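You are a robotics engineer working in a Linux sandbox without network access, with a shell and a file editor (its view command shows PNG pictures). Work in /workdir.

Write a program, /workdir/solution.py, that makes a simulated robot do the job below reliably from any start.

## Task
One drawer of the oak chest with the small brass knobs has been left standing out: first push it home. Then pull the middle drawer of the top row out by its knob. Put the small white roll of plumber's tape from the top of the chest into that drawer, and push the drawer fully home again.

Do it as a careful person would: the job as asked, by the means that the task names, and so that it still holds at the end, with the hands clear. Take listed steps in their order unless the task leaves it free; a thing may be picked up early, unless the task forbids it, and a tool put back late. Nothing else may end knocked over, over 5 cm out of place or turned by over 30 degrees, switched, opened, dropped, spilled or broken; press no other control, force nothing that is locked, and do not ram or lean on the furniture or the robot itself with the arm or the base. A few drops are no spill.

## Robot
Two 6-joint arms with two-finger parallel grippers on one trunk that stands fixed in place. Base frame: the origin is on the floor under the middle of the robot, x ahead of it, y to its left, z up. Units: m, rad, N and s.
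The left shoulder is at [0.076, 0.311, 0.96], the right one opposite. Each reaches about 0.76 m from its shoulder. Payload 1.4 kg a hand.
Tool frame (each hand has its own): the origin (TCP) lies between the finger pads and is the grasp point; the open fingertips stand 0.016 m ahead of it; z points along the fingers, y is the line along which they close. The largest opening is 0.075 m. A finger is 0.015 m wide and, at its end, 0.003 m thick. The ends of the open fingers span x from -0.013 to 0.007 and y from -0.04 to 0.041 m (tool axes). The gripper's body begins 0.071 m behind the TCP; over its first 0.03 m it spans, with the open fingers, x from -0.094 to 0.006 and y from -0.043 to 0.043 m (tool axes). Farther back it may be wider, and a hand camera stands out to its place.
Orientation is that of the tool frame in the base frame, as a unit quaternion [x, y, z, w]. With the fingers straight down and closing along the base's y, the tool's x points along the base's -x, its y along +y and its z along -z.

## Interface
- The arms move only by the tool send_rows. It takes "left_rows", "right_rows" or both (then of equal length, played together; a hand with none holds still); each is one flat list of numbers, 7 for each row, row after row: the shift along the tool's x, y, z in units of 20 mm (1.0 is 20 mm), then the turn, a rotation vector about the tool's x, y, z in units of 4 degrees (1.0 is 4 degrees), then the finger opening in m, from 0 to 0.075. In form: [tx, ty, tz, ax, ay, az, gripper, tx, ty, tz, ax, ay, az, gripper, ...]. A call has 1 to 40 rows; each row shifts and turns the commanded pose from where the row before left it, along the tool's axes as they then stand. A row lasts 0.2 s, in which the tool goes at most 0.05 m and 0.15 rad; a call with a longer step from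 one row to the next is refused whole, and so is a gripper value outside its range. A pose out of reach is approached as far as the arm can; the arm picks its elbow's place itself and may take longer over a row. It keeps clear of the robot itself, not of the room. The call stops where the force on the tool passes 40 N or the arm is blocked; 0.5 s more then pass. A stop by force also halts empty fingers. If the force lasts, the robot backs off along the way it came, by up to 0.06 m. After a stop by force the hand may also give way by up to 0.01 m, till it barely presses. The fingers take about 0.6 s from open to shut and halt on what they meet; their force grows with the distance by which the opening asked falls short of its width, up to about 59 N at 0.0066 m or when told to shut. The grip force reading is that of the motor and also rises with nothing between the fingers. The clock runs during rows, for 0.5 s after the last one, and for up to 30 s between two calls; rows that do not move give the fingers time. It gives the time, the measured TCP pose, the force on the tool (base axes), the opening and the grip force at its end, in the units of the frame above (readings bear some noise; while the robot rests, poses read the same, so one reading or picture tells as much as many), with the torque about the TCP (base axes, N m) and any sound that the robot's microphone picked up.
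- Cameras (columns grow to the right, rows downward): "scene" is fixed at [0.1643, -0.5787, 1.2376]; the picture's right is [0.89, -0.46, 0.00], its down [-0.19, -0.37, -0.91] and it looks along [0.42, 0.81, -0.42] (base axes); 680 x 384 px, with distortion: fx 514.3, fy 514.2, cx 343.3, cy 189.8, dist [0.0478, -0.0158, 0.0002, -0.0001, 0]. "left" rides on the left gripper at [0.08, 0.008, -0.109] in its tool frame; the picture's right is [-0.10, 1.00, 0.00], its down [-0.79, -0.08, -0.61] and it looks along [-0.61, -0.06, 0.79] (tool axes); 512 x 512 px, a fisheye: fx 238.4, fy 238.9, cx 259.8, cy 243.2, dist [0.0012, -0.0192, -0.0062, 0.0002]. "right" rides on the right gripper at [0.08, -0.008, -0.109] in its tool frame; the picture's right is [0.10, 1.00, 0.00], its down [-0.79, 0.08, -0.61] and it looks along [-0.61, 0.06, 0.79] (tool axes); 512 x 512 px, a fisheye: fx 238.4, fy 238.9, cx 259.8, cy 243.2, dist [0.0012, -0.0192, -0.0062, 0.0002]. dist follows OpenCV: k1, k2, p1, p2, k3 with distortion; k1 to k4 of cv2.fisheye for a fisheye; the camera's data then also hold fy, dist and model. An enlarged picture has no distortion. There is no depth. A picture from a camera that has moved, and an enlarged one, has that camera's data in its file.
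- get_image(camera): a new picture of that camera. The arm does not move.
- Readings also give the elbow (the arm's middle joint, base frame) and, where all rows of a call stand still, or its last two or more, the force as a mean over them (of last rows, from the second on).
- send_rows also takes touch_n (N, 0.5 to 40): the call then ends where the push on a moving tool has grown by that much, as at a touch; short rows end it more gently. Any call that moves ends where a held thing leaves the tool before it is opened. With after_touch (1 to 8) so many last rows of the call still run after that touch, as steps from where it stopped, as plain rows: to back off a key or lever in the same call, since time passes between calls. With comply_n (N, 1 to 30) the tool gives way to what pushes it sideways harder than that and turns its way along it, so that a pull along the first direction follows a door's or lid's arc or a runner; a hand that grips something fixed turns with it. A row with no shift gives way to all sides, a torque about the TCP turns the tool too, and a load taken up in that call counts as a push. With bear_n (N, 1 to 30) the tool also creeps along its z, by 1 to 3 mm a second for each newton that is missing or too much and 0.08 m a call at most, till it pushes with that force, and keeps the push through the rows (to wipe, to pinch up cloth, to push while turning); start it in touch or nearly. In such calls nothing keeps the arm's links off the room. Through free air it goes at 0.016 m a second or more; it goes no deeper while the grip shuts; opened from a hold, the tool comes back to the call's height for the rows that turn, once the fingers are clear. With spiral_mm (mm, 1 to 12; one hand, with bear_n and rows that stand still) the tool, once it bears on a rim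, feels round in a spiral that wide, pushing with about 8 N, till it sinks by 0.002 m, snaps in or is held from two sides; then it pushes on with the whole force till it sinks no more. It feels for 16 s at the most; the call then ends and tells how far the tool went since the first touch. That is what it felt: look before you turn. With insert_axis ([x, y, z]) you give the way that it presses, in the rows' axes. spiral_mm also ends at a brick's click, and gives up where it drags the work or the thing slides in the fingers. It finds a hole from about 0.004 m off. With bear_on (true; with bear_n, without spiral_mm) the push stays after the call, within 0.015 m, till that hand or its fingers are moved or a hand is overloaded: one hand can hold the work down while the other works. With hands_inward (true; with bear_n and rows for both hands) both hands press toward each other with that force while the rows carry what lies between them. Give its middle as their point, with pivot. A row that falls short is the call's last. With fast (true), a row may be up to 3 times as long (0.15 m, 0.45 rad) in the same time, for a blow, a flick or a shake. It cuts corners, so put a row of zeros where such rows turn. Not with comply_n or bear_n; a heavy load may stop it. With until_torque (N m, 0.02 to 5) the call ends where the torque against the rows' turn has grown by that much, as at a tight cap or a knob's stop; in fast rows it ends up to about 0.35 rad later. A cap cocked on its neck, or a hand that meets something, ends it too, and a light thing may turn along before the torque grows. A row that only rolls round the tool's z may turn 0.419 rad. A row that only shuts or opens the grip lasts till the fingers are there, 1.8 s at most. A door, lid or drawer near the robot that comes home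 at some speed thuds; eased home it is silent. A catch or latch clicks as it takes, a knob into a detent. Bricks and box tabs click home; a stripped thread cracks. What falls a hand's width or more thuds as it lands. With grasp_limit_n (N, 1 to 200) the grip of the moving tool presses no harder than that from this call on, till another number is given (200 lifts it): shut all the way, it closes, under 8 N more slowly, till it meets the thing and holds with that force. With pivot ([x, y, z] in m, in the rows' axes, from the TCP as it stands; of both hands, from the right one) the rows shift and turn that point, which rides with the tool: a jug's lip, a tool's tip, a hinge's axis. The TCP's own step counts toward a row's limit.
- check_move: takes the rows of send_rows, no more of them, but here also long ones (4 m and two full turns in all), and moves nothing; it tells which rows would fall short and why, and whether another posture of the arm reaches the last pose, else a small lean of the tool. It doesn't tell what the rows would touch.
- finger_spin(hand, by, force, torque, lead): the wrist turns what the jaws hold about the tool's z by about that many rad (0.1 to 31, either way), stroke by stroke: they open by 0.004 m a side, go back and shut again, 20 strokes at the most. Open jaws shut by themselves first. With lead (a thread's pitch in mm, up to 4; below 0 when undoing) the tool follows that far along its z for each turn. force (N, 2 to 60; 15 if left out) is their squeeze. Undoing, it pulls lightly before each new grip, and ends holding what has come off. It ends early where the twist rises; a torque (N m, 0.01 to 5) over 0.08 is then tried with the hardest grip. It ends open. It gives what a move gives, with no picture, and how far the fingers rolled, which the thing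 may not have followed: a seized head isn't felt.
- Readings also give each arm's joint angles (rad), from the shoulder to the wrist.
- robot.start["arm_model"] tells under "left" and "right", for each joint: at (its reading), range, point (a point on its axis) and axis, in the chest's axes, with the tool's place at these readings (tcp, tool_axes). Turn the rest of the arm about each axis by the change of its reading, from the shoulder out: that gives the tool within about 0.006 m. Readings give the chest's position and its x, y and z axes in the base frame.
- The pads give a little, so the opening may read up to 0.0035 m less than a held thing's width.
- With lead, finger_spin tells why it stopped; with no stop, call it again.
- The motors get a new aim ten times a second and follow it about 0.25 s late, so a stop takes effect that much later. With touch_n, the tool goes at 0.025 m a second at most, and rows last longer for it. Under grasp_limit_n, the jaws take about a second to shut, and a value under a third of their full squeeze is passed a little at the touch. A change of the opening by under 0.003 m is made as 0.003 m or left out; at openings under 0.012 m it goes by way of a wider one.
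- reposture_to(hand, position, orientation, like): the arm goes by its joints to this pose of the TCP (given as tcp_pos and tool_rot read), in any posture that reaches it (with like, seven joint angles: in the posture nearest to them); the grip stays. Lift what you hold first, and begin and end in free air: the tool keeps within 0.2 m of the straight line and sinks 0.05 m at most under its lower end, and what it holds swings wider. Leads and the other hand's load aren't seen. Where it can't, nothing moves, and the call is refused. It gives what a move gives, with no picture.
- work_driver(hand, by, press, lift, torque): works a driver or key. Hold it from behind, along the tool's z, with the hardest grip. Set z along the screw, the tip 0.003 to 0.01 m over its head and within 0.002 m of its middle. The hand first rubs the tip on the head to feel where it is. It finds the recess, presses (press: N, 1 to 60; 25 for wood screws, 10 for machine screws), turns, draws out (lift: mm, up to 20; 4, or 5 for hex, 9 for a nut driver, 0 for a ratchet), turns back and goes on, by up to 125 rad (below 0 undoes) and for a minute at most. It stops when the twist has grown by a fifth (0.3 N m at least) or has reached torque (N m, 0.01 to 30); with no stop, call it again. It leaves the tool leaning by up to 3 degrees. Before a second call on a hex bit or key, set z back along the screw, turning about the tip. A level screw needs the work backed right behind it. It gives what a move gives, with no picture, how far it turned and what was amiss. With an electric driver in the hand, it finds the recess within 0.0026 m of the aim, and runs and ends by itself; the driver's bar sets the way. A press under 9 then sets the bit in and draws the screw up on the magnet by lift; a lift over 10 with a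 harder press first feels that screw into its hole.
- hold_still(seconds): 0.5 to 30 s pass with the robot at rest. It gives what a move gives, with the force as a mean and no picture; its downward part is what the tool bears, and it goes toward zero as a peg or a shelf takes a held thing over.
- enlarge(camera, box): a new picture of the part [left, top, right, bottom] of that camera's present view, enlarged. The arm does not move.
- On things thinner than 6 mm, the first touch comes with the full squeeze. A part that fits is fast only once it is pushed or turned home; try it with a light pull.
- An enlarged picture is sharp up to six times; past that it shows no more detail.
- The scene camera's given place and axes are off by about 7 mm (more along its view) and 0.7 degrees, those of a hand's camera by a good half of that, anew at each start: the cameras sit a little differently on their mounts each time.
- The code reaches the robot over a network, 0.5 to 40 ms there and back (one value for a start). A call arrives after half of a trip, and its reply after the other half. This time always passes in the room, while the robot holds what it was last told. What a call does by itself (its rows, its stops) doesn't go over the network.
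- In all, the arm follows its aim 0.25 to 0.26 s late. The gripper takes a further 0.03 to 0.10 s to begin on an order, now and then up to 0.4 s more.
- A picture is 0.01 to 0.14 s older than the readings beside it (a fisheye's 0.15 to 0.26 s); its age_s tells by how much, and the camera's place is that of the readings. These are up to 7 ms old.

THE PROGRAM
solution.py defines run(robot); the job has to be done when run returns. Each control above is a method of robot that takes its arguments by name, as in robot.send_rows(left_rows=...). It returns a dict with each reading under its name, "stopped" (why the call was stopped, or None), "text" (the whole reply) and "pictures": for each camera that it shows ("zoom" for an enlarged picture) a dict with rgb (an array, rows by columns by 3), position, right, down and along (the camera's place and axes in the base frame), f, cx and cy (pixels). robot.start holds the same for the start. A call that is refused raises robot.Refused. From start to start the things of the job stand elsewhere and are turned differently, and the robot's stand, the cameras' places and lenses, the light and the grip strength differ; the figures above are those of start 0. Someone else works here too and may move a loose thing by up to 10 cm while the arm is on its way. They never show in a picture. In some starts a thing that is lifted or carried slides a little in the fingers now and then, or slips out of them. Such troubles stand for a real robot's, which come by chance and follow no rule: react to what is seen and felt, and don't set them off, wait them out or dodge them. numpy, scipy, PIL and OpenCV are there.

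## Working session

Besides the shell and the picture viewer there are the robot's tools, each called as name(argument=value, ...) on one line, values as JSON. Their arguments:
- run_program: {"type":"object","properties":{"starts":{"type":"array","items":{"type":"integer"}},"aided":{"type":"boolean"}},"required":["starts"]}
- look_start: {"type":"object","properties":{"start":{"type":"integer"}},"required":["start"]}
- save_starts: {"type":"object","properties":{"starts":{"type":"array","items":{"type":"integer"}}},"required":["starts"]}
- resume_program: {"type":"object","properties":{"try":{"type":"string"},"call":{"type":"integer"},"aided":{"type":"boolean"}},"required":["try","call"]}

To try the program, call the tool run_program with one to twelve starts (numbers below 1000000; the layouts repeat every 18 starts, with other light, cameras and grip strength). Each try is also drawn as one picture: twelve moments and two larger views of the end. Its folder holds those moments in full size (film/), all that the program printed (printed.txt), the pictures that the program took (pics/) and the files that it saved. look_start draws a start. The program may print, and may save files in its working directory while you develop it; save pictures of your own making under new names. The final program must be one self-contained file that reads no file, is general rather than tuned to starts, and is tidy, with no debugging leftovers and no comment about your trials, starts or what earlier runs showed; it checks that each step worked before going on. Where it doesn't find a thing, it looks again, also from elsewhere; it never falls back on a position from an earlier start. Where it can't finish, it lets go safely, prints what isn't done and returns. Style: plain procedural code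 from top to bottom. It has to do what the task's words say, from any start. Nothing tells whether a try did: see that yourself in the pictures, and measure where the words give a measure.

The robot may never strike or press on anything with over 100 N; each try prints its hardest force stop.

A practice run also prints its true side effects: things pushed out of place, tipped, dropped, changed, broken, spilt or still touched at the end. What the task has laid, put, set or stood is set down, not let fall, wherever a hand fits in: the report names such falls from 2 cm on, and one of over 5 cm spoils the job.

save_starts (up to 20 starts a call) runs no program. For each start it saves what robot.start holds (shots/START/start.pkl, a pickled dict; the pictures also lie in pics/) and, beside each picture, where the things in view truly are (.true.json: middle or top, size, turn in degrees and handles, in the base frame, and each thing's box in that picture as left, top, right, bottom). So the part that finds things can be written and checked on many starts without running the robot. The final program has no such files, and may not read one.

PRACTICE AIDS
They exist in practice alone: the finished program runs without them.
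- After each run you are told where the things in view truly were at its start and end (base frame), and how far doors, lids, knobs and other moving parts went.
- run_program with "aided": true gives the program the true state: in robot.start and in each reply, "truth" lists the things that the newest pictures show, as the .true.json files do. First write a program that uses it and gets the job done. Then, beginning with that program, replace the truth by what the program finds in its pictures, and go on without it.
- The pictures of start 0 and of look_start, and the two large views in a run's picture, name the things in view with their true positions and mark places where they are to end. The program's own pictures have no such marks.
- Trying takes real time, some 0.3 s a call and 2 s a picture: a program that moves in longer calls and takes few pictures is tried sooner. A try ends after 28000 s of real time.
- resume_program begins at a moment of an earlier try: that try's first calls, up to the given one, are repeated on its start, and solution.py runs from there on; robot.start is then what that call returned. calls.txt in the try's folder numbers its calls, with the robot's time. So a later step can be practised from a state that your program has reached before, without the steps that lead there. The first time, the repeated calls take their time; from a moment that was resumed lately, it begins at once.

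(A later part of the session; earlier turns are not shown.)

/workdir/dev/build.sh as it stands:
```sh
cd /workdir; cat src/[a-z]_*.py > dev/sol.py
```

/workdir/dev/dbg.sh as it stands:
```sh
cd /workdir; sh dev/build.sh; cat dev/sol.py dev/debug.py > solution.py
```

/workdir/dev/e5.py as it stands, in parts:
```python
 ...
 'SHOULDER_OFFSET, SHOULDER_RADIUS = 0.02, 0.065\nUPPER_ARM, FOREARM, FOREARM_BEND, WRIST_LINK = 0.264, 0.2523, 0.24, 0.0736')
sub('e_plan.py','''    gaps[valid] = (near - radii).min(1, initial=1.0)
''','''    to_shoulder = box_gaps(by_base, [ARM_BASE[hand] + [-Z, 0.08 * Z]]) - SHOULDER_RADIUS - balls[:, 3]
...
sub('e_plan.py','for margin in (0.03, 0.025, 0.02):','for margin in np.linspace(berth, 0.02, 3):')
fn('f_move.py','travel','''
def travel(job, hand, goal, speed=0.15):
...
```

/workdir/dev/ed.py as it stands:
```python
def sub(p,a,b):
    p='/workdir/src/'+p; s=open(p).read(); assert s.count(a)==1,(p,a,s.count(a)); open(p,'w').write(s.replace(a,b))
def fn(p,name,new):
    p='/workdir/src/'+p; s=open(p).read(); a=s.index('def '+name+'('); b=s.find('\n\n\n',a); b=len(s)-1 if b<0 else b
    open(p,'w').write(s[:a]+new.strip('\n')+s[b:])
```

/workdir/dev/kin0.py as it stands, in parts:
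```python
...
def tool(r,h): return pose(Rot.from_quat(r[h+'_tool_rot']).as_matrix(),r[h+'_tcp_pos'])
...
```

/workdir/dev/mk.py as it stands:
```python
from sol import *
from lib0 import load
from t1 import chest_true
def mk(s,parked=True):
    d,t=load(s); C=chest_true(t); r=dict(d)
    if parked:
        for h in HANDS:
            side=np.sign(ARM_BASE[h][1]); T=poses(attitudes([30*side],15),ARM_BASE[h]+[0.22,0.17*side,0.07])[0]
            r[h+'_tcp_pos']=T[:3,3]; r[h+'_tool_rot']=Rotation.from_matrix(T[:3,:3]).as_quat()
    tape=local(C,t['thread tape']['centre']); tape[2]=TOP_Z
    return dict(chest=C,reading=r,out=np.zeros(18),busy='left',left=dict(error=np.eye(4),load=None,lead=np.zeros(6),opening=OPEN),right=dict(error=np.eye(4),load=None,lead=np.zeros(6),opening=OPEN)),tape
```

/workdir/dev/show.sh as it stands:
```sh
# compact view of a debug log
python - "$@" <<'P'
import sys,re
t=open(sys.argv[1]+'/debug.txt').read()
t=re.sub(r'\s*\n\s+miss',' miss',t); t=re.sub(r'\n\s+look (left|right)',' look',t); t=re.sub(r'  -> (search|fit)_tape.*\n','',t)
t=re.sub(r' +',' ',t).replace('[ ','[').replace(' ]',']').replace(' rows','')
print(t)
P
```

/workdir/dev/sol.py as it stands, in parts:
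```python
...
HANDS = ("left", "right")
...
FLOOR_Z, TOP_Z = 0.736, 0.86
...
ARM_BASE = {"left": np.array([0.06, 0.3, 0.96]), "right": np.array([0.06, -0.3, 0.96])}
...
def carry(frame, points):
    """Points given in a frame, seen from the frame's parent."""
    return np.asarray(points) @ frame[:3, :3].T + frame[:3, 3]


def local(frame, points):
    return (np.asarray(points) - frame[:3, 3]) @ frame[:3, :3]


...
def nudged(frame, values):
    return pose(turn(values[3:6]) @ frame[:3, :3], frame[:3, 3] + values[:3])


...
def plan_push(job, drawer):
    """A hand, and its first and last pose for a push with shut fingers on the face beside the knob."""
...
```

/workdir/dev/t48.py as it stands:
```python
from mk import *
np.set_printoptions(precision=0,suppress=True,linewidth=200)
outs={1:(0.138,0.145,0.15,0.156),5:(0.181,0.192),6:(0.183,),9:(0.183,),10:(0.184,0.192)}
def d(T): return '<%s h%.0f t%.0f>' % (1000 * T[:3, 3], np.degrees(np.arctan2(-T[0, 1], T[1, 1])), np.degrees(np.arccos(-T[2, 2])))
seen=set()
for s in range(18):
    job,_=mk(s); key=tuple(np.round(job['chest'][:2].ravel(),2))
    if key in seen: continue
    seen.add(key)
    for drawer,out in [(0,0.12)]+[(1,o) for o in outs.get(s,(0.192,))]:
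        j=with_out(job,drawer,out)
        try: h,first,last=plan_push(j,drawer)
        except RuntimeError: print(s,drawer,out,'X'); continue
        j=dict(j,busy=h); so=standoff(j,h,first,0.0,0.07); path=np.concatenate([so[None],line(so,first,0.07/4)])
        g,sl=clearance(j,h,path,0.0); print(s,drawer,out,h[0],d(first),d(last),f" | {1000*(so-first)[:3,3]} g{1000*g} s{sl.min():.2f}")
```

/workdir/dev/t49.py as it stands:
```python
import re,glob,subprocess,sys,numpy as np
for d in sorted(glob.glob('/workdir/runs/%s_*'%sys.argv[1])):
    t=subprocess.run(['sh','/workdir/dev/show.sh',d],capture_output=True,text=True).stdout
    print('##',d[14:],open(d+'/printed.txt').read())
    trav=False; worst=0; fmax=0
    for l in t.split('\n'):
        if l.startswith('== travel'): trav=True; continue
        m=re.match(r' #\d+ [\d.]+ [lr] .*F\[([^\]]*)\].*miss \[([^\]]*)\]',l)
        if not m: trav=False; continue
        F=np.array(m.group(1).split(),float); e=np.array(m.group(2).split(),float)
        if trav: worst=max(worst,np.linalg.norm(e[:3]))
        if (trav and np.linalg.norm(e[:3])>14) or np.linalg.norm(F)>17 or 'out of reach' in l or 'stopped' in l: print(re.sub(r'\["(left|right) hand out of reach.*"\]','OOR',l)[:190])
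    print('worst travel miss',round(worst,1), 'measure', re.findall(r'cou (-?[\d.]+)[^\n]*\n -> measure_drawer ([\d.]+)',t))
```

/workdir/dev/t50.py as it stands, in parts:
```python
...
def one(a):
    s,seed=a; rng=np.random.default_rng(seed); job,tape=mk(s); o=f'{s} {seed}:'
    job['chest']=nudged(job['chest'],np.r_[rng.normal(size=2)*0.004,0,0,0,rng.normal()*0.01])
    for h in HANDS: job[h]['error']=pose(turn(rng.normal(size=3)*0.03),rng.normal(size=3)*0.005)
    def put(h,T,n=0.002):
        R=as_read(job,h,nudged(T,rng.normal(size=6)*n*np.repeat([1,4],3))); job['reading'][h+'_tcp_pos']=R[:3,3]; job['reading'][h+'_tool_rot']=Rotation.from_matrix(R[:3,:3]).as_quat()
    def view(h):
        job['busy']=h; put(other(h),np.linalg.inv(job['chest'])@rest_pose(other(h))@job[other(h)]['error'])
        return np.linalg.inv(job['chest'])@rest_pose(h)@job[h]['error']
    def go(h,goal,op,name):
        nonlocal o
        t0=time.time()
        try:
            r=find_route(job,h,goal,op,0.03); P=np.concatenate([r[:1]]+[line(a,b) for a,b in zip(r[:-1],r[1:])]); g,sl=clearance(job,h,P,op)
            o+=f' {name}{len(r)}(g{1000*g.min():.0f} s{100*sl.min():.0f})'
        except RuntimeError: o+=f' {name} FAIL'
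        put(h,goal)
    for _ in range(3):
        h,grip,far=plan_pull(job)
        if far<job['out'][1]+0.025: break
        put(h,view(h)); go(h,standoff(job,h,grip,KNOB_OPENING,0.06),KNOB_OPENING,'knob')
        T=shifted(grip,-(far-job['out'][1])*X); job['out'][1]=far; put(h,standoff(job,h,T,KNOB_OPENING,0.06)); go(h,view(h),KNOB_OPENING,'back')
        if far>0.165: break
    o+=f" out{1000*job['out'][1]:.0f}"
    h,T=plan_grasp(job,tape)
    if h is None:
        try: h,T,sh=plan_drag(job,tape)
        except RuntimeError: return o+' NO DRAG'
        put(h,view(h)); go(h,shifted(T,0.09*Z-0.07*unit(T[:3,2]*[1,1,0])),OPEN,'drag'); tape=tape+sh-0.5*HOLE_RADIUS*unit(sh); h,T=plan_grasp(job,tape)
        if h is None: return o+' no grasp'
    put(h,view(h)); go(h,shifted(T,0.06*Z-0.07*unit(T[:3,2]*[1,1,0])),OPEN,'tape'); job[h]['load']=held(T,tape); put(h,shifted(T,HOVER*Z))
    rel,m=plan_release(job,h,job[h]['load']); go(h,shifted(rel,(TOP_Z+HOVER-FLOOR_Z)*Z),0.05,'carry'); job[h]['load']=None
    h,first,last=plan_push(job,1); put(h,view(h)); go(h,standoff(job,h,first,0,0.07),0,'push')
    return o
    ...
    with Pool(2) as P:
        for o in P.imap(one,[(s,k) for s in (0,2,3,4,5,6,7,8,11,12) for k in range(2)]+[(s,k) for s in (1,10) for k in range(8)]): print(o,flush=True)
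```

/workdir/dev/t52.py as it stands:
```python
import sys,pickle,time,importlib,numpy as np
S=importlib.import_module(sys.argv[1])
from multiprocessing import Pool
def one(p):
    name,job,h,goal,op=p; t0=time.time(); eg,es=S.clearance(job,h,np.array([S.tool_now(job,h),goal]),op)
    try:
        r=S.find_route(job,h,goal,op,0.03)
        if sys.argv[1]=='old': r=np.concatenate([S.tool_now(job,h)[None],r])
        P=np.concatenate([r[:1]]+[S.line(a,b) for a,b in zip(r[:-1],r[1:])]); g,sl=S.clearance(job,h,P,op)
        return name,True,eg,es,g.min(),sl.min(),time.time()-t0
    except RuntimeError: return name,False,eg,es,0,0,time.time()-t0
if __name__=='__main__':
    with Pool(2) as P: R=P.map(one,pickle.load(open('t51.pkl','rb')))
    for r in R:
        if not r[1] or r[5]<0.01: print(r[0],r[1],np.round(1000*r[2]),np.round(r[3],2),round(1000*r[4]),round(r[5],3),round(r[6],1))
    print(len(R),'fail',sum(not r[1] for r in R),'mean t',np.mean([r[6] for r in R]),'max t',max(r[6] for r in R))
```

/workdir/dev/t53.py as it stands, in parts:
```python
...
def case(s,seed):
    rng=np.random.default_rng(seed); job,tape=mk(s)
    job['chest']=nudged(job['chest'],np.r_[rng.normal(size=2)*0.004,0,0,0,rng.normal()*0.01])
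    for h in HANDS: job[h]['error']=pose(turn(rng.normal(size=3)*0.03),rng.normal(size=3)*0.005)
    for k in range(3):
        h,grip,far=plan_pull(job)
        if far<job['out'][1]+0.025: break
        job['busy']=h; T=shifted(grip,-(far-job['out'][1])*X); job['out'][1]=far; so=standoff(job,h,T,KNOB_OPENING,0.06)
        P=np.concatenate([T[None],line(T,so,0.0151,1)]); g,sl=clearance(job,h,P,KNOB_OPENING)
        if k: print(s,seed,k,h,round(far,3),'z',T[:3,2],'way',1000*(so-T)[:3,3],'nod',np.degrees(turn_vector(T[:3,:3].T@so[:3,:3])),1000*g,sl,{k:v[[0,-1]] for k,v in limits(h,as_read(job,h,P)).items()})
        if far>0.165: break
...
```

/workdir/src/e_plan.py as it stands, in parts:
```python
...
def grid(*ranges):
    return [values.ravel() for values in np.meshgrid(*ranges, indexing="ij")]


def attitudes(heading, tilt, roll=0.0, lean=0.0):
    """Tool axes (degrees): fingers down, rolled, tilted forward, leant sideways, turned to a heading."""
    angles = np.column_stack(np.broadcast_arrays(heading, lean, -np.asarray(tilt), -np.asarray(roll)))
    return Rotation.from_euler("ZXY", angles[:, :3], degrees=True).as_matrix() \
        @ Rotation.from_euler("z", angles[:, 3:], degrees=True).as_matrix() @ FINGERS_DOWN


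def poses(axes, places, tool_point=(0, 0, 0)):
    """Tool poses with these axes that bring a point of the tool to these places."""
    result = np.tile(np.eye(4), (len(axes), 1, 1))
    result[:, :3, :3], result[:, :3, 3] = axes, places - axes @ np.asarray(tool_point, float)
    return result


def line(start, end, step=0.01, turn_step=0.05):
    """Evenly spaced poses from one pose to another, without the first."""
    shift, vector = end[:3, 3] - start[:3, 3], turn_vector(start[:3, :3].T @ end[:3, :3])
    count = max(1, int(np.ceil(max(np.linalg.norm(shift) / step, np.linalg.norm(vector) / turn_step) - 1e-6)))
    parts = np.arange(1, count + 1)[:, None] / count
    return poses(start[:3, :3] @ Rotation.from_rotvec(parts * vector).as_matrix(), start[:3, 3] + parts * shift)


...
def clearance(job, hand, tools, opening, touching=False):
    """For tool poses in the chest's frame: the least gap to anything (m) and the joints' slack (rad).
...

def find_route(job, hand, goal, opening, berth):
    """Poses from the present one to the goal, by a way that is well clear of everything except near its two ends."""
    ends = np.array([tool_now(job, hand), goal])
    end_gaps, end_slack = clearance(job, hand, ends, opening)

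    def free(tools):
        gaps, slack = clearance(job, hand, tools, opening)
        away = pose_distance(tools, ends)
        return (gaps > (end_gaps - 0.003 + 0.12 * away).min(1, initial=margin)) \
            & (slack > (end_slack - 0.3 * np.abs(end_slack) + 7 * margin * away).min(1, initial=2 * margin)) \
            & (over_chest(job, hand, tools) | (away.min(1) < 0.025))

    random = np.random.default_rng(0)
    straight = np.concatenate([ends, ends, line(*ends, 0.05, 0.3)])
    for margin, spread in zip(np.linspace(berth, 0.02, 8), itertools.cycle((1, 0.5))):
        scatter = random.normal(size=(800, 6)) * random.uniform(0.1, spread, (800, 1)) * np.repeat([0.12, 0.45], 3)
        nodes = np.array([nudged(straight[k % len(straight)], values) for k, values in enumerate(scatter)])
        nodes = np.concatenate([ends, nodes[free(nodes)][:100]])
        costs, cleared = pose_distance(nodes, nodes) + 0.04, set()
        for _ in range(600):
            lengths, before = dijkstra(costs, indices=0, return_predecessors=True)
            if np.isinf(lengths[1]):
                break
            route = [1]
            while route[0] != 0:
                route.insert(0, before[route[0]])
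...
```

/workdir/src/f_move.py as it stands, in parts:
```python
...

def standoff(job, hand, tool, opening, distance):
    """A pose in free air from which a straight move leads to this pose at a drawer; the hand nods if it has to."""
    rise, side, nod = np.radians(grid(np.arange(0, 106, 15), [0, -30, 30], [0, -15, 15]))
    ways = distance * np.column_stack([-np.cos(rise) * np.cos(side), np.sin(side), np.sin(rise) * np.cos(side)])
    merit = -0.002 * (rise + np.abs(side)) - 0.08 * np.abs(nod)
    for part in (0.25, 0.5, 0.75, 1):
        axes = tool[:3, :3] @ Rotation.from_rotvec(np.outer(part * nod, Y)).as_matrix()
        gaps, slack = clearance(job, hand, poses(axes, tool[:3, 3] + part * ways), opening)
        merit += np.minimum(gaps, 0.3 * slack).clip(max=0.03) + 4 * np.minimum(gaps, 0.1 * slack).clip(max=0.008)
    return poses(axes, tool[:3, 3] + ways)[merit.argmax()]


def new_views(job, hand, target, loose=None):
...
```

```bash
cd /workdir/dev && cat > /tmp/e.py <<'EOF'
import sys; sys.path.insert(0,'/workdir/dev')
from ed import *
fn('f_move.py','standoff','''
def standoff(job, hand, tool, opening, distance):
    """A pose in free air from which a straight move leads to this pose at a drawer; the hand leans if it has to."""
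    rise, side, lean = np.radians(grid(np.arange(0, 106, 15), [0, -30, 30], [0, -15, 15]))
    ways = distance * np.column_stack([-np.cos(rise) * np.cos(side), np.sin(side), np.sin(rise) * np.cos(side)])
    merit = -0.002 * (rise + np.abs(side)) - 0.04 * np.abs(lean)
    for part in (0.25, 0.5, 0.75, 1):
        axes = Rotation.from_rotvec(np.outer(part * lean, X)).as_matrix() @ tool[:3, :3]
        gaps, slack = clearance(job, hand, poses(axes, tool[:3, 3] + part * ways), opening)
        merit += np.minimum(gaps, 0.3 * slack).clip(max=0.03) + 4 * np.minimum(gaps, 0.1 * slack).clip(max=0.008)
    return poses(axes, tool[:3, 3] + ways)[merit.argmax()]
''')
sub('e_plan.py','''    for margin, spread in zip(np.linspace(berth, 0.02, 8), itertools.cycle((1, 0.5))):
        scatter = random.normal(size=(800, 6)) * random.uniform(0.1, spread, (800, 1)) * np.repeat([0.12, 0.45], 3)
''','''    all_ways, along_the_front = np.repeat([0.12, 0.45], 3), [0.005, 0.12, 0.12, 0.45, 0.03, 0.03]
    for margin, spread in zip(np.linspace(berth, 0.02, 8), itertools.cycle((all_ways, along_the_front))):
        scatter = random.normal(size=(400, 2, 6)) * random.uniform(0.1, 1, (400, 2, 1)) * [all_ways, spread]
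''')
sub('e_plan.py','''        nodes = np.array([nudged(straight[k % len(straight)], values) for k, values in enumerate(scatter)])
''','''        nodes = np.array([nudged(tool, way) for tool, ways in zip(itertools.cycle(straight), scatter) for way in ways])
''')
EOF
python /tmp/e.py; sh build.sh; export OMP_NUM_THREADS=1; python t53.py | cut -c1-160; echo "previous problems, new finder"; python t52.py sol | tail -n 1; cp t51.pkl t51_b.pkl; python t51.py && python t52.py sol
```

```text
1 5 1 right 0.156 z [ 0.   -0.71 -0.71] way [ 0.   30.   51.96] nod [15.  0.  0.] [ 8.    5.37  8.34 10.66 11.49] [0.17 0.15 0.13 0.11 0.09] {'bend': array([1.3
1 6 1 right 0.16 z [-0.04 -0.71 -0.7 ] way [ 0.   30.   51.96] nod [14.88 -1.84 -0.55] [6.42 3.93 6.69 7.16 9.02] [0.16 0.18 0.2  0.22 0.21] {'bend': array([1.2
1 43 1 right 0.16 z [-0.04 -0.71 -0.7 ] way [ 0.   30.   51.96] nod [14.88 -1.84 -0.55] [6.   3.93 6.69 7.16 9.02] [0.17 0.19 0.21 0.19 0.17] {'bend': array([1.
10 0 1 left 0.19 z [ 0.09  0.5  -0.86] way [  0.   -30.    51.96] nod [-14.94  -0.    -1.31] [ 7.72  7.74  7.9  10.03 11.81] [0.15 0.15 0.14 0.13 0.12] {'bend':
10 6 1 right 0.19 z [ 0.26 -0.68 -0.68] way [ 0.   30.   51.96] nod [14.49  0.    3.88] [8.23 5.42 9.68 9.68 9.68] [0.18 0.2  0.19 0.17 0.16] {'bend': array([1.
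10 37 1 right 0.19 z [ 0.09 -0.7  -0.7 ] way [ 0.   30.   51.96] nod [14.94  0.    1.31] [ 8.61  5.36 10.83 11.01 11.63] [0.14 0.13 0.11 0.1  0.08] {'bend': arr
10 51 1 right 0.19 z [ 0.05 -0.72 -0.7 ] way [ 0.   30.   51.96] nod [14.87 -1.84  0.75] [ 7.61  4.04 10.54 10.54 10.54] [0.15 0.18 0.2  0.21 0.19] {'bend': arr
10 53 1 right 0.188 z [ 0.17 -0.7  -0.7 ] way [ 0.   30.   51.96] nod [14.77  0.    2.6 ] [7.32 5.38 7.24 7.27 7.58] [0.13 0.11 0.1  0.08 0.07] {'bend': array([
previous problems, new finder
240 fail 1 mean t 0.3858575940132141 max t 5.424326658248901
240
240 fail 0 mean t 0.18648471434911093 max t 1.5063235759735107
```

```bash
cd /workdir/dev && export OMP_NUM_THREADS=1; python t48.py | cut -c1-170; sed -i 's/for k in range(2)\]+\[(s,k) for s in (1,10) for k in range(8)\]/for k in range(2,6)]+[(s,k) for s in (1,10) for k in range(30)]/' t50.py; timeout 560 python t50.py > t50.out; grep -c . t50.out; grep -E "FAIL|NO|no " t50.out; grep -E "g-|s-|s[0-3]\)" t50.out
```

```text
0 0 0.12 l <[-147.  157.  785.] h-0 t70> <[-17. 157. 785.] h-0 t70>  | [-70.   0.   0.] g[54. 56. 45. 27. 10.] s0.36
0 1 0.192 l <[-219.   60.  785.] h-0 t70> <[-17.  60. 785.] h-0 t70>  | [-68.   0.  18.] g[33. 41. 44. 27. 10.] s0.30
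1 0 0.12 r <[-142.  145.  805.] h45 t70> <[-12. 145. 805.] h45 t70>  | [ 0.  0. 70.] g[27. 18. 11.  8.  8.] s0.28
1 1 0.138 l <[-159.  -49.  813.] h-45 t40> <[-12. -48. 808.] h-45 t60>  | [-18.   0.  68.] g[46. 30. 16.  8.  6.] s0.53
1 1 0.145 l <[-164.  -51.  816.] h-45 t30> <[-12. -48. 805.] h-45 t70>  | [-49.   0.  49.] g[53. 42. 29. 17.  3.] s0.47
1 1 0.15 l <[-169.  -51.  816.] h-45 t30> <[-12. -48. 805.] h-45 t70>  | [-49.   0.  49.] g[49. 42. 29. 17.  3.] s0.46
1 1 0.156 l <[-175.  -51.  816.] h-45 t30> <[-12. -48. 808.] h-45 t60>  | [-49.   0.  49.] g[44. 42. 29. 17.  3.] s0.45
2 0 0.12 l <[-147.  157.  785.] h-0 t70> <[-17. 157. 785.] h-0 t70>  | [-70.   0.   0.] g[29. 37. 45. 27. 10.] s0.29
2 1 0.192 l <[-219.  -60.  785.] h-0 t70> <[-17. -60. 785.] h-0 t70>  | [-30. -35.  52.] g[23. 30. 25. 17. 10.] s0.16
3 0 0.12 l <[-147.  157.  785.] h-0 t70> <[-17. 157. 785.] h-0 t70>  | [-70.   0.   0.] g[68. 56. 45. 27. 10.] s0.15
3 1 0.192 l <[-219.   60.  785.] h-0 t70> <[-17.  60. 785.] h-0 t70>  | [-61. -35.   0.] g[42. 32. 30. 25. 10.] s0.10
5 0 0.12 l <[-147.  157.  785.] h-0 t70> <[-17. 157. 785.] h-0 t70>  | [-43. -35.  43.] g[32. 42. 31. 21. 10.] s0.31
5 1 0.181 l <[-208.  -56.  805.] h-15 t70> <[-17. -56. 805.] h-15 t70>  | [ 0.  0. 70.] g[21. 20. 12.  9.  9.] s0.40
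5 1 0.192 l <[-217.  -51.  805.] h-30 t70> <[-15. -51. 805.] h-30 t70>  | [ 0.  0. 70.] g[28. 19. 12.  9.  9.] s0.57
7 0 0.12 l <[-145.  285.  808.] h-30 t60> <[-15. 286. 805.] h-30 t70>  | [-30.  35.  52.] g[42. 37. 30. 24. 19. 14.  9.] s0.09
7 1 0.192 l <[-219.  -60.  788.] h-0 t60> <[-17. -60. 785.] h-0 t70>  | [-70.   0.   0.] g[35. 48. 45. 27. 10.] s0.20
10 0 0.12 l <[-147.  157.  788.] h-0 t60> <[-17. 157. 785.] h-0 t70>  | [ 0.  0. 70.] g[20. 11. 10. 10. 10.] s0.39
10 1 0.184 l <[-206.  -48.  805.] h-45 t70> <[-12. -48. 805.] h-45 t70>  | [ 0.  0. 70.] g[13. 13. 11.  8.  8.] s0.41
10 1 0.192 l <[-213.  -60.  818.] h-0 t20> <[-17. -60. 805.] h-0 t70>  | [-68.   0.  18.] g[31. 42. 33. 15. -1.] s0.44
12 0 0.12 l <[-147.  157.  785.] h-0 t70> <[-17. 157. 785.] h-0 t70>  | [-68.   0.  18.] g[40. 43. 44. 27. 10.] s0.19
12 1 0.192 l <[-219.  -60.  785.] h-0 t70> <[-17. -60. 785.] h-0 t70>  | [-30. -35.  52.] g[23. 30. 25. 17. 10.] s0.18
100
10 3: knob2(g44 s26) back3(g3 s26) knob4(g21 s7) back FAIL out190 tape2(g62 s27) carry2(g34 s16) push3(g17 s16)
10 5: knob2(g40 s26) back3(g5 s26) knob4(g35 s7) back FAIL out190 tape2(g62 s26) carry2(g30 s17) push3(g33 s27)
10 10: knob2(g35 s27) back3(g6 s26) knob4(g11 s8) back FAIL out190 tape2(g62 s26) carry2(g35 s16) push2(g30 s27)
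10 23: knob2(g44 s25) back3(g0 s26) knob4(g29 s7) back FAIL out190 tape2(g62 s28) carry2(g35 s17) push3(g16 s28)
1 1: knob3(g33 s26) back3(g-0 s26) knob5(g18 s12) back4(g10 s25) out156 tape2(g62 s28) carry3(g30 s17) push3(g34 s26)
```

```bash
cd /workdir/dev && cat > /tmp/e.py <<'EOF'
import sys; sys.path.insert(0,'/workdir/dev')
from ed import *
sub('e_plan.py','''    straight = np.concatenate([ends, ends, line(*ends, 0.05, 0.3)])
''','''    seeds = itertools.cycle(route_seeds(job, hand, ends))
''')
sub('e_plan.py','zip(itertools.cycle(straight), scatter)','zip(seeds, scatter)')
sub('e_plan.py','''def find_route(''','''def route_seeds(job, hand, ends):
    """Poses to search round: a route's ends, the straight way, and a way by a high pose with the wrist unrolled."""
    middle = np.array([*ends[:, :2, 3].mean(0), TOP_Z + 0.1])
    ahead, beside, _ = middle - local(job["chest"], ARM_BASE[hand])
    high = poses(attitudes([np.degrees(np.arctan2(beside, ahead))], 15), middle)[0]
    ways = (ends, (ends[0], high), (ends[1], high))
    return np.concatenate([poses_ for way in ways for poses_ in (ends, ends, line(*way, 0.05, 0.3))])


def find_route(''')
sub('e_plan.py','[poses_ for way in ways for poses_ in','[part for way in ways for part in')
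EOF
python /tmp/e.py; sh build.sh; export OMP_NUM_THREADS=1; python t52.py sol | tail -n 3; timeout 500 python t50.py > t50.out; grep -c . t50.out; grep -E "FAIL|NO|no " t50.out; grep -E "g-|s-|s[0-3]\)" t50.out
```

```text
240 fail 0 mean t 0.1069514662027359 max t 1.1723558902740479
100
1 1: knob3(g31 s26) back3(g-0 s26) knob3(g18 s25) back3(g10 s25) out156 tape2(g62 s28) carry3(g30 s17) push3(g34 s26)
```

```bash
cd /workdir/dev && export OMP_NUM_THREADS=1; sed -e 's/rng.normal(size=2)\*0.004,0,0,0,rng.normal()\*0.01/rng.normal(size=2)*0.008,0,0,0,rng.normal()*0.03/' -e 's/for k in range(2,6)\]/for k in range(10,18)]/' -e 's/for k in range(30)\]/for k in range(30,70)]/' t50.py > t54.py && python - <<'EOF'
s=open('t54.py').read()
s=s.replace('''    for _ in range(3):
        h,grip,far''','''    job['out'][0]=0.12; h,first,last=plan_push(job,0); put(h,view(h)); go(h,standoff(job,h,first,0,0.07),0,'push'); job['out'][0]=0
    a=rng.uniform(0,7); tape=tape+rng.uniform(0,0.1)*np.array([np.cos(a),np.sin(a),0]); tape[0]=max(tape[0],0.035)
    for _ in range(3):
        h,grip,far''')
s=s.replace("return o+' NO DRAG'","return o+' NO DRAG %.3f'%min(np.linalg.norm((carry(job['chest'],tape)-ARM_BASE[h])[:2]) for h in HANDS)")
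open('t54.py','w').write(s)
EOF
timeout 575 python t54.py > t54.out; grep -c . t54.out; grep -E "FAIL|NO|no " t54.out; grep -E "g-|s-|s[0-3]\)" t54.out
```

```text
160
6 13: push3(g31 s24) knob2(g42 s27) back3(g7 s26) out190 NO DRAG 0.821
6 16: push3(g31 s26) knob2(g42 s26) back3(g10 s25) out182 NO DRAG 0.822
11 13: push2(g56 s24) knob2(g41 s27) back3(g33 s26) out190 NO DRAG 0.810
```

```bash
cd /workdir && sh dev/dbg.sh && awk 'length>120{print FILENAME": "FNR": "length}' dev/sol.py; cp -r src src_v22
```

```text
(no output)
```

run_program(starts=[163,181,154,172,151,149,126,132], aided=true)

```text
start 163: the program ran to its end; ended at 230 s after 142 calls; force stops 0; side effects: none; picture: runs/040_start163/film.png
truly, at the start (base frame, m): elbows drawer middle [0.439, 0.117, 0.765], slid to 0.12 (shut 0.0, open 0.2); couplings drawer middle [0.559, -0.1, 0.765], slid to 0.0 (shut 0.0, open 0.2); thread tape middle [0.558, 0.065, 0.866], turned 154.0 degrees; copper elbow middle [0.389, 0.181, 0.744], turned -83.0 degrees; copper elbow middle [0.395, 0.124, 0.744], turned -98.0 degrees; copper elbow middle [0.393, 0.072, 0.744], turned -84.0 degrees; copper elbow middle [0.467, 0.181, 0.744], turned -105.0 degrees; copper elbow middle [0.467, 0.122, 0.744], turned -95.0 degrees
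truly, at the end (base frame, m): elbows drawer middle [0.559, 0.117, 0.765], slid to -0.0 (shut 0.0, open 0.2); couplings drawer middle [0.559, -0.1, 0.765], slid to -0.0 (shut 0.0, open 0.2); thread tape middle [0.555, -0.101, 0.742], turned 143.0 degrees; pipe caps drawer middle [0.559, -0.317, 0.765], slid to 0.0 (shut 0.0, open 0.2)
truly, parts that move: elbows drawer slides from 0 (shut) to 200 (open) mm: 120 at the start, -0 to 120 on the way, -0 at the end; couplings drawer slides from 0 (shut) to 200 (open) mm: 0 at the start, 0 to 148.6 on the way, -0 at the end; pipe caps drawer slides from 0 (shut) to 200 (open) mm: 0 at the start, 0 to 0 on the way, 0 at the end; knobs drawer slides from 0 (shut) to 200 (open) mm: 0 at the start, 0 to 0 on the way, 0 at the end; hinges drawer slides from 0 (shut) to 200 (open) mm: 0 at the start, 0 to 0 on the way, 0 at the end; bobbers drawer slides from 0 (shut) to 200 (open) mm: 0 at the start, 0 to 0 on the way, 0 at the end; sinkers drawer slides from 0 (shut) to 200 (open) mm: 0 at the start, 0 to 0 on the way, 0 at the end; corks drawer slides from 0 (shut) to 200 (open) mm: 0 at the start, 0 to 0 on the way, 0 at the end

start 181: the program ran to its end; ended at 221 s after 139 calls; force stops 0; side effects: none; picture: runs/040_start181/film.png
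truly, at the start (base frame, m): elbows drawer middle [0.439, 0.117, 0.765], slid to 0.12 (shut 0.0, open 0.2); couplings drawer middle [0.559, -0.1, 0.765], slid to 0.0 (shut 0.0, open 0.2); thread tape middle [0.558, 0.065, 0.866], turned 154.0 degrees; copper elbow middle [0.393, 0.072, 0.744], turned -84.0 degrees; copper elbow middle [0.395, 0.124, 0.744], turned -98.0 degrees; copper elbow middle [0.389, 0.181, 0.744], turned -83.0 degrees; copper elbow middle [0.467, 0.122, 0.744], turned -95.0 degrees; copper elbow middle [0.467, 0.181, 0.744], turned -105.0 degrees
truly, at the end (base frame, m): elbows drawer middle [0.559, 0.117, 0.765], slid to -0.0 (shut 0.0, open 0.2); couplings drawer middle [0.559, -0.1, 0.765], slid to -0.0 (shut 0.0, open 0.2); thread tape middle [0.552, -0.078, 0.742], turned 151.0 degrees; pipe caps drawer middle [0.559, -0.317, 0.765], slid to 0.0 (shut 0.0, open 0.2)
truly, parts that move: elbows drawer slides from 0 (shut) to 200 (open) mm: 120 at the start, -0 to 120 on the way, -0 at the end; couplings drawer slides from 0 (shut) to 200 (open) mm: 0 at the start, 0 to 143.6 on the way, -0 at the end; pipe caps drawer slides from 0 (shut) to 200 (open) mm: 0 at the start, 0 to 0 on the way, 0 at the end; knobs drawer slides from 0 (shut) to 200 (open) mm: 0 at the start, 0 to 0 on the way, 0 at the end; hinges drawer slides from 0 (shut) to 200 (open) mm: 0 at the start, 0 to 0 on the way, 0 at the end; bobbers drawer slides from 0 (shut) to 200 (open) mm: 0 at the start, 0 to 0 on the way, 0 at the end; sinkers drawer slides from 0 (shut) to 200 (open) mm: 0 at the start, 0 to 0 on the way, 0 at the end; corks drawer slides from 0 (shut) to 200 (open) mm: 0 at the start, 0 to 0 on the way, 0 at the end

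start 154: the program ran to its end; ended at 233 s after 147 calls; force stops 0; side effects: none; picture: runs/040_start154/film.png
truly, at the start (base frame, m): elbows drawer middle [0.489, 0.167, 0.765], slid to 0.12 (shut 0.0, open 0.2); couplings drawer middle [0.609, -0.05, 0.765], slid to 0.0 (shut 0.0, open 0.2); thread tape middle [0.671, -0.128, 0.866], turned -174.0 degrees; copper elbow middle [0.443, 0.122, 0.744], turned -84.0 degrees; copper elbow middle [0.445, 0.175, 0.744], turned -98.0 degrees; copper elbow middle [0.517, 0.172, 0.744], turned -95.0 degrees; copper elbow middle [0.517, 0.231, 0.744], turned -105.0 degrees; pipe caps drawer middle [0.609, -0.267, 0.765], slid to 0.0 (shut 0.0, open 0.2)
truly, at the end (base frame, m): elbows drawer middle [0.609, 0.167, 0.765], slid to -0.0 (shut 0.0, open 0.2); couplings drawer middle [0.609, -0.05, 0.765], slid to -0.0 (shut 0.0, open 0.2); thread tape middle [0.629, -0.067, 0.742], turned -76.0 degrees
truly, parts that move: elbows drawer slides from 0 (shut) to 200 (open) mm: 120 at the start, -0 to 120 on the way, -0 at the end; couplings drawer slides from 0 (shut) to 200 (open) mm: 0 at the start, 0 to 189.8 on the way, -0 at the end; pipe caps drawer slides from 0 (shut) to 200 (open) mm: 0 at the start, 0 to 0 on the way, 0 at the end; knobs drawer slides from 0 (shut) to 200 (open) mm: 0 at the start, 0 to 0 on the way, 0 at the end; hinges drawer slides from 0 (shut) to 200 (open) mm: 0 at the start, 0 to 0 on the way, 0 at the end; bobbers drawer slides from 0 (shut) to 200 (open) mm: 0 at the start, 0 to 0 on the way, 0 at the end; sinkers drawer slides from 0 (shut) to 200 (open) mm: 0 at the start, 0 to 0 on the way, 0 at the end; corks drawer slides from 0 (shut) to 200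 (open) mm: 0 at the start, 0 to 0 on the way, 0 at the end

start 172: the program ran to its end; ended at 207 s after 125 calls; force stops 0; side effects: none; picture: runs/040_start172/film.png
truly, at the start (base frame, m): elbows drawer middle [0.489, 0.167, 0.765], slid to 0.12 (shut 0.0, open 0.2); couplings drawer middle [0.609, -0.05, 0.765], slid to 0.0 (shut 0.0, open 0.2); thread tape middle [0.671, -0.128, 0.866], turned -174.0 degrees; copper elbow middle [0.517, 0.231, 0.744], turned -105.0 degrees
truly, at the end (base frame, m): elbows drawer middle [0.609, 0.167, 0.765], slid to -0.0 (shut 0.0, open 0.2); couplings drawer middle [0.609, -0.05, 0.765], slid to -0.0 (shut 0.0, open 0.2); thread tape middle [0.634, -0.046, 0.742], turned -90.0 degrees
truly, parts that move: elbows drawer slides from 0 (shut) to 200 (open) mm: 120 at the start, -0 to 120 on the way, -0 at the end; couplings drawer slides from 0 (shut) to 200 (open) mm: 0 at the start, 0 to 186.8 on the way, -0 at the end; pipe caps drawer slides from 0 (shut) to 200 (open) mm: 0 at the start, 0 to 0 on the way, 0 at the end; knobs drawer slides from 0 (shut) to 200 (open) mm: 0 at the start, 0 to 0 on the way, 0 at the end; hinges drawer slides from 0 (shut) to 200 (open) mm: 0 at the start, 0 to 0 on the way, 0 at the end; bobbers drawer slides from 0 (shut) to 200 (open) mm: 0 at the start, 0 to 0 on the way, 0 at the end; sinkers drawer slides from 0 (shut) to 200 (open) mm: 0 at the start, 0 to 0 on the way, 0 at the end; corks drawer slides from 0 (shut) to 200 (open) mm: 0 at the start, 0 to 0 on the way, 0 at the end

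start 151: the program ran to its end; ended at 184 s after 112 calls; force stops 0; side effects: none; picture: runs/040_start151/film.png
truly, at the start (base frame, m): elbows drawer middle [0.334, 0.57, 0.765], slid to 0.12 (shut 0.0, open 0.2); couplings drawer middle [0.572, 0.501, 0.765], slid to 0.0 (shut 0.0, open 0.2); thread tape middle [0.68, 0.504, 0.866], turned -163.0 degrees; copper elbow middle [0.297, 0.544, 0.744], turned -53.0 degrees; copper elbow middle [0.35, 0.593, 0.744], turned -50.0 degrees; copper elbow middle [0.308, 0.635, 0.744], turned -60.0 degrees
truly, at the end (base frame, m): elbows drawer middle [0.418, 0.655, 0.765], slid to -0.0 (shut 0.0, open 0.2); couplings drawer middle [0.572, 0.501, 0.765], slid to -0.0 (shut 0.0, open 0.2); thread tape middle [0.59, 0.509, 0.742], turned 139.0 degrees; copper coupling middle [0.474, 0.515, 0.751], turned -57.0 degrees; copper coupling middle [0.493, 0.493, 0.751], turned -42.0 degrees; copper coupling middle [0.515, 0.468, 0.751], turned -53.0 degrees; copper coupling middle [0.541, 0.449, 0.751], turned -38.0 degrees; copper coupling middle [0.567, 0.43, 0.751], turned -50.0 degrees
truly, parts that move: elbows drawer slides from 0 (shut) to 200 (open) mm: 120 at the start, -0 to 120 on the way, -0 at the end; couplings drawer slides from 0 (shut) to 200 (open) mm: 0 at the start, 0 to 191.7 on the way, -0 at the end; pipe caps drawer slides from 0 (shut) to 200 (open) mm: 0 at the start, 0 to 0 on the way, 0 at the end; hinges drawer slides from 0 (shut) to 200 (open) mm: 0 at the start, 0 to 0 on the way, 0 at the end; knobs drawer slides from 0 (shut) to 200 (open) mm: 0 at the start, 0 to 0 on the way, 0 at the end; bobbers drawer slides from 0 (shut) to 200 (open) mm: 0 at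 the start, 0 to 0 on the way, 0 at the end; corks drawer slides from 0 (shut) to 200 (open) mm: 0 at the start, 0 to 0 on the way, 0 at the end; sinkers drawer slides from 0 (shut) to 200 (open) mm: 0 at the start, 0 to 0 on the way, 0 at the end

start 149: the program ran to its end; ended at 190 s after 113 calls; force stops 0; side effects: none; picture: runs/040_start149/film.png
truly, at the start (base frame, m): elbows drawer middle [0.539, 0.167, 0.765], slid to 0.12 (shut 0.0, open 0.2); couplings drawer middle [0.659, -0.05, 0.765], slid to 0.0 (shut 0.0, open 0.2); thread tape middle [0.621, 0.107, 0.866], turned -81.0 degrees; copper elbow middle [0.567, 0.172, 0.744], turned -95.0 degrees; copper elbow middle [0.567, 0.231, 0.744], turned -105.0 degrees
truly, at the end (base frame, m): elbows drawer middle [0.659, 0.167, 0.765], slid to -0.0 (shut 0.0, open 0.2); couplings drawer middle [0.659, -0.05, 0.765], slid to -0.0 (shut 0.0, open 0.2); thread tape middle [0.692, -0.034, 0.742], turned -152.0 degrees
truly, parts that move: elbows drawer slides from 0 (shut) to 200 (open) mm: 120 at the start, -0 to 120 on the way, -0 at the end; couplings drawer slides from 0 (shut) to 200 (open) mm: 0 at the start, 0 to 179.8 on the way, -0 at the end; pipe caps drawer slides from 0 (shut) to 200 (open) mm: 0 at the start, 0 to 0 on the way, 0 at the end; knobs drawer slides from 0 (shut) to 200 (open) mm: 0 at the start, 0 to 0 on the way, 0 at the end; hinges drawer slides from 0 (shut) to 200 (open) mm: 0 at the start, 0 to 0 on the way, 0 at the end; sinkers drawer slides from 0 (shut) to 200 (open) mm: 0 at the start, 0 to 0 on the way, 0 at the end; bobbers drawer slides from 0 (shut) to 200 (open) mm: 0 at the start, 0 to 0 on the way, 0 at the end; corks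 drawer slides from 0 (shut) to 200 (open) mm: 0 at the start, 0 to 0 on the way, 0 at the end

start 126: the program ran to its end; ended at 237 s after 146 calls; force stops 0; side effects: none; picture: runs/040_start126/film.png
truly, at the start (base frame, m): elbows drawer middle [0.639, 0.167, 0.765], slid to 0.12 (shut 0.0, open 0.2); couplings drawer middle [0.759, -0.05, 0.765], slid to 0.0 (shut 0.0, open 0.2); thread tape middle [0.692, -0.04, 0.866], turned -38.0 degrees
truly, at the end (base frame, m): elbows drawer middle [0.759, 0.167, 0.765], slid to -0.0 (shut 0.0, open 0.2); couplings drawer middle [0.759, -0.05, 0.765], slid to -0.0 (shut 0.0, open 0.2); thread tape middle [0.789, -0.07, 0.742], turned 13.0 degrees
truly, parts that move: elbows drawer slides from 0 (shut) to 200 (open) mm: 120 at the start, -0 to 120 on the way, -0 at the end; couplings drawer slides from 0 (shut) to 200 (open) mm: 0 at the start, 0 to 191 on the way, -0 at the end; pipe caps drawer slides from 0 (shut) to 200 (open) mm: 0 at the start, 0 to 0 on the way, 0 at the end; knobs drawer slides from 0 (shut) to 200 (open) mm: 0 at the start, 0 to 0 on the way, 0 at the end; hinges drawer slides from 0 (shut) to 200 (open) mm: 0 at the start, 0 to 0 on the way, 0 at the end; bobbers drawer slides from 0 (shut) to 200 (open) mm: 0 at the start, 0 to 0 on the way, 0 at the end; sinkers drawer slides from 0 (shut) to 200 (open) mm: 0 at the start, 0 to 0 on the way, 0 at the end; corks drawer slides from 0 (shut) to 200 (open) mm: 0 at the start, 0 to 0 on the way, 0 at the end

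start 132: the program ran to its end; ended at 214 s after 133 calls; force stops 0; side effects: none; picture: runs/040_start132/film.png
truly, at the start (base frame, m): elbows drawer middle [0.539, 0.167, 0.765], slid to 0.12 (shut 0.0, open 0.2); couplings drawer middle [0.659, -0.05, 0.765], slid to 0.0 (shut 0.0, open 0.2); thread tape middle [0.766, -0.087, 0.866], turned -177.0 degrees; pipe caps drawer middle [0.659, -0.267, 0.765], slid to 0.0 (shut 0.0, open 0.2); brackets drawer middle [0.659, -0.267, 0.655], slid to 0.0 (shut 0.0, open 0.2); knobs drawer middle [0.659, -0.05, 0.655], slid to 0.0 (shut 0.0, open 0.2); line drawer middle [0.659, -0.267, 0.545], slid to 0.0 (shut 0.0, open 0.2)
truly, at the end (base frame, m): elbows drawer middle [0.659, 0.167, 0.765], slid to -0.0 (shut 0.0, open 0.2); couplings drawer middle [0.659, -0.05, 0.765], slid to -0.0 (shut 0.0, open 0.2); thread tape middle [0.687, -0.07, 0.742], turned -103.0 degrees
truly, parts that move: elbows drawer slides from 0 (shut) to 200 (open) mm: 120 at the start, -0 to 120 on the way, -0 at the end; couplings drawer slides from 0 (shut) to 200 (open) mm: 0 at the start, 0 to 182.2 on the way, -0 at the end; pipe caps drawer slides from 0 (shut) to 200 (open) mm: 0 at the start, 0 to 0 on the way, 0 at the end; brackets drawer slides from 0 (shut) to 200 (open) mm: 0 at the start, 0 to 0 on the way, 0 at the end; knobs drawer slides from 0 (shut) to 200 (open) mm: 0 at the start, 0 to 0 on the way, 0 at the end; line drawer slides from 0 (shut) to 200 (open) mm: 0 at the start, 0 to 0 on the way, 0 at the end; hinges drawer slides from 0 (shut) to 200 (open) mm: 0 at the start, 0 to 0 on the way, 0 at the end; bobbers drawer slides from 0 (shut) to 200 (open) mm: 0 at the start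, 0 to 0 on the way, 0 at the end
```

```bash
cd /workdir && python dev/t49.py 040; cp dev/sol.py solution.py; grep -nE "open\(|pickle|truth|_log|debug" solution.py; wc -l solution.py
```

```text
## 040_start126 
 #21 45.3 r 11 <[-13.1 145. 780.7] h14 t67 r-3> w0.0 F[-25.5 -9.3 6.4] miss [-5. -7.5 -4.1 -3.2 2. -1.5] slack 0.17
 #22 47.1 r 4 <[-14.8 145.5 779.9] h14 t67 r-4> w0.0 F[-18.9 -6.1 5.6] miss [15.9 -0.7 19.9 2.2 -3.9 -1.2] slack 0.17
 #134 218.7 r 8 <[-16.7 -59.9 780.1] h-1 t69 r-1> w0.0 F[-19.2 -4.2 5.] miss [-5.6 0.1 -4.8 -0.9 0.9 -0.6] slack 0.59
worst travel miss 11.9 measure [('0.0', '0.0000'), ('0.191', '0.1924'), ('-0.0', '0.0000')]
## 040_start132 
 #123 197.4 r 7 <[-16. -68.1 784.5] h15 t70 r-0> w0.0 F[-18.2 -3.6 4.5] ['heard: thud'] miss [-3.8 -3.6 -0.3 -0.1 0.1 -0.2] slack 0.51
 #124 199.9 r 8 <[-15.6 -66.5 781.9] h15 t69 r-0> w0.0 F[-23.5 -6.3 7.1] miss [-5.6 -2.1 -2.9 -0.6 1. -0.] slack 0.54
worst travel miss 9.0 measure [('0.0', '0.0000'), ('0.1822', '0.1825'), ('-0.0', '0.0000')]
## 040_start149 
 #102 169.9 l 8 <[-12.8 -50.7 783.2] h-15 t69 r1> w0.0 F[-19.2 6.4 4.3] ['heard: thud'] miss [-3. 4.9 -1.6 1.7 0.5 0.4] slack 0.49
 #103 172.7 l 9 <[-12.4 -50.8 783.1] h-14 t69 r2> w0.0 F[-23.9 10. 6.9] miss [-5.7 4.8 -1.7 2.2 0.7 0.7] slack 0.49
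worst travel miss 8.8 measure [('0.0', '0.0000'), ('0.1798', '0.1792'), ('-0.0', '0.0000')]
## 040_start151 
worst travel miss 11.2 measure [('0.0', '0.0000'), ('0.1915', '0.1915'), ('-0.0', '0.0000')]
## 040_start154 
 #21 39.3 r 7 <[-15.4 157.7 784.3] h0 t70 r-2> w0.0 F[-15. -9.1 4.4] miss [-5.5 0.7 -0.5 -1.5 0.5 0.4] slack 0.37
worst travel miss 9.6 measure [('0.0', '0.0000'), ('0.1427', '0.1425'), ('0.1898', '0.1892'), ('-0.0', '0.0000')]
## 040_start163 
worst travel miss 11.1 measure [('0.0', '0.0000'), ('0.0927', '0.0929'), ('0.1486', '0.1479'), ('-0.0', '0.0004')]
## 040_start172 
 #18 35.7 r 8 <[-13.1 152.8 786.9] h-0 t70 r-2> w0.0 F[-19.6 -9.1 2.7] miss [-5.6 -4.2 2. -2.3 0.4 -0.1] slack 0.36
worst travel miss 8.6 measure [('0.0', '0.0000'), ('0.134', '0.1343'), ('0.1868', '0.1860'), ('-0.0', '0.0000')]
## 040_start181 
 #61 99.9 l 6 <[-168.3 -2.3 768.2] h-170 t47 r46> w23.2 F[6.8 -8.7 -9.7] OOR miss [8.6 -2.4 1.2 -0.4 -1.5 1.5] slack 0.24
 #62 100.8 l 3 <[-169.6 -2.1 768.] h-170 t47 r46> w23.2 F[5. -7.8 -8.] OOR miss [7.3 -2.2 1. -0.4 -1.5 1.3] slack 0.24
 #63 101.5 l 2 <[-169.6 -2.2 768.1] h-170 t47 r46> w23.2 F[6.2 -8. -9.2] OOR miss [7.3 -2.3 1.1 -0.4 -1.5 1.3] slack 0.24
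worst travel miss 12.4 measure [('0.0', '0.0000'), ('0.0913', '0.0914'), ('0.1436', '0.1432'), ('-0.0', '0.0000')]
1301 solution.py
```

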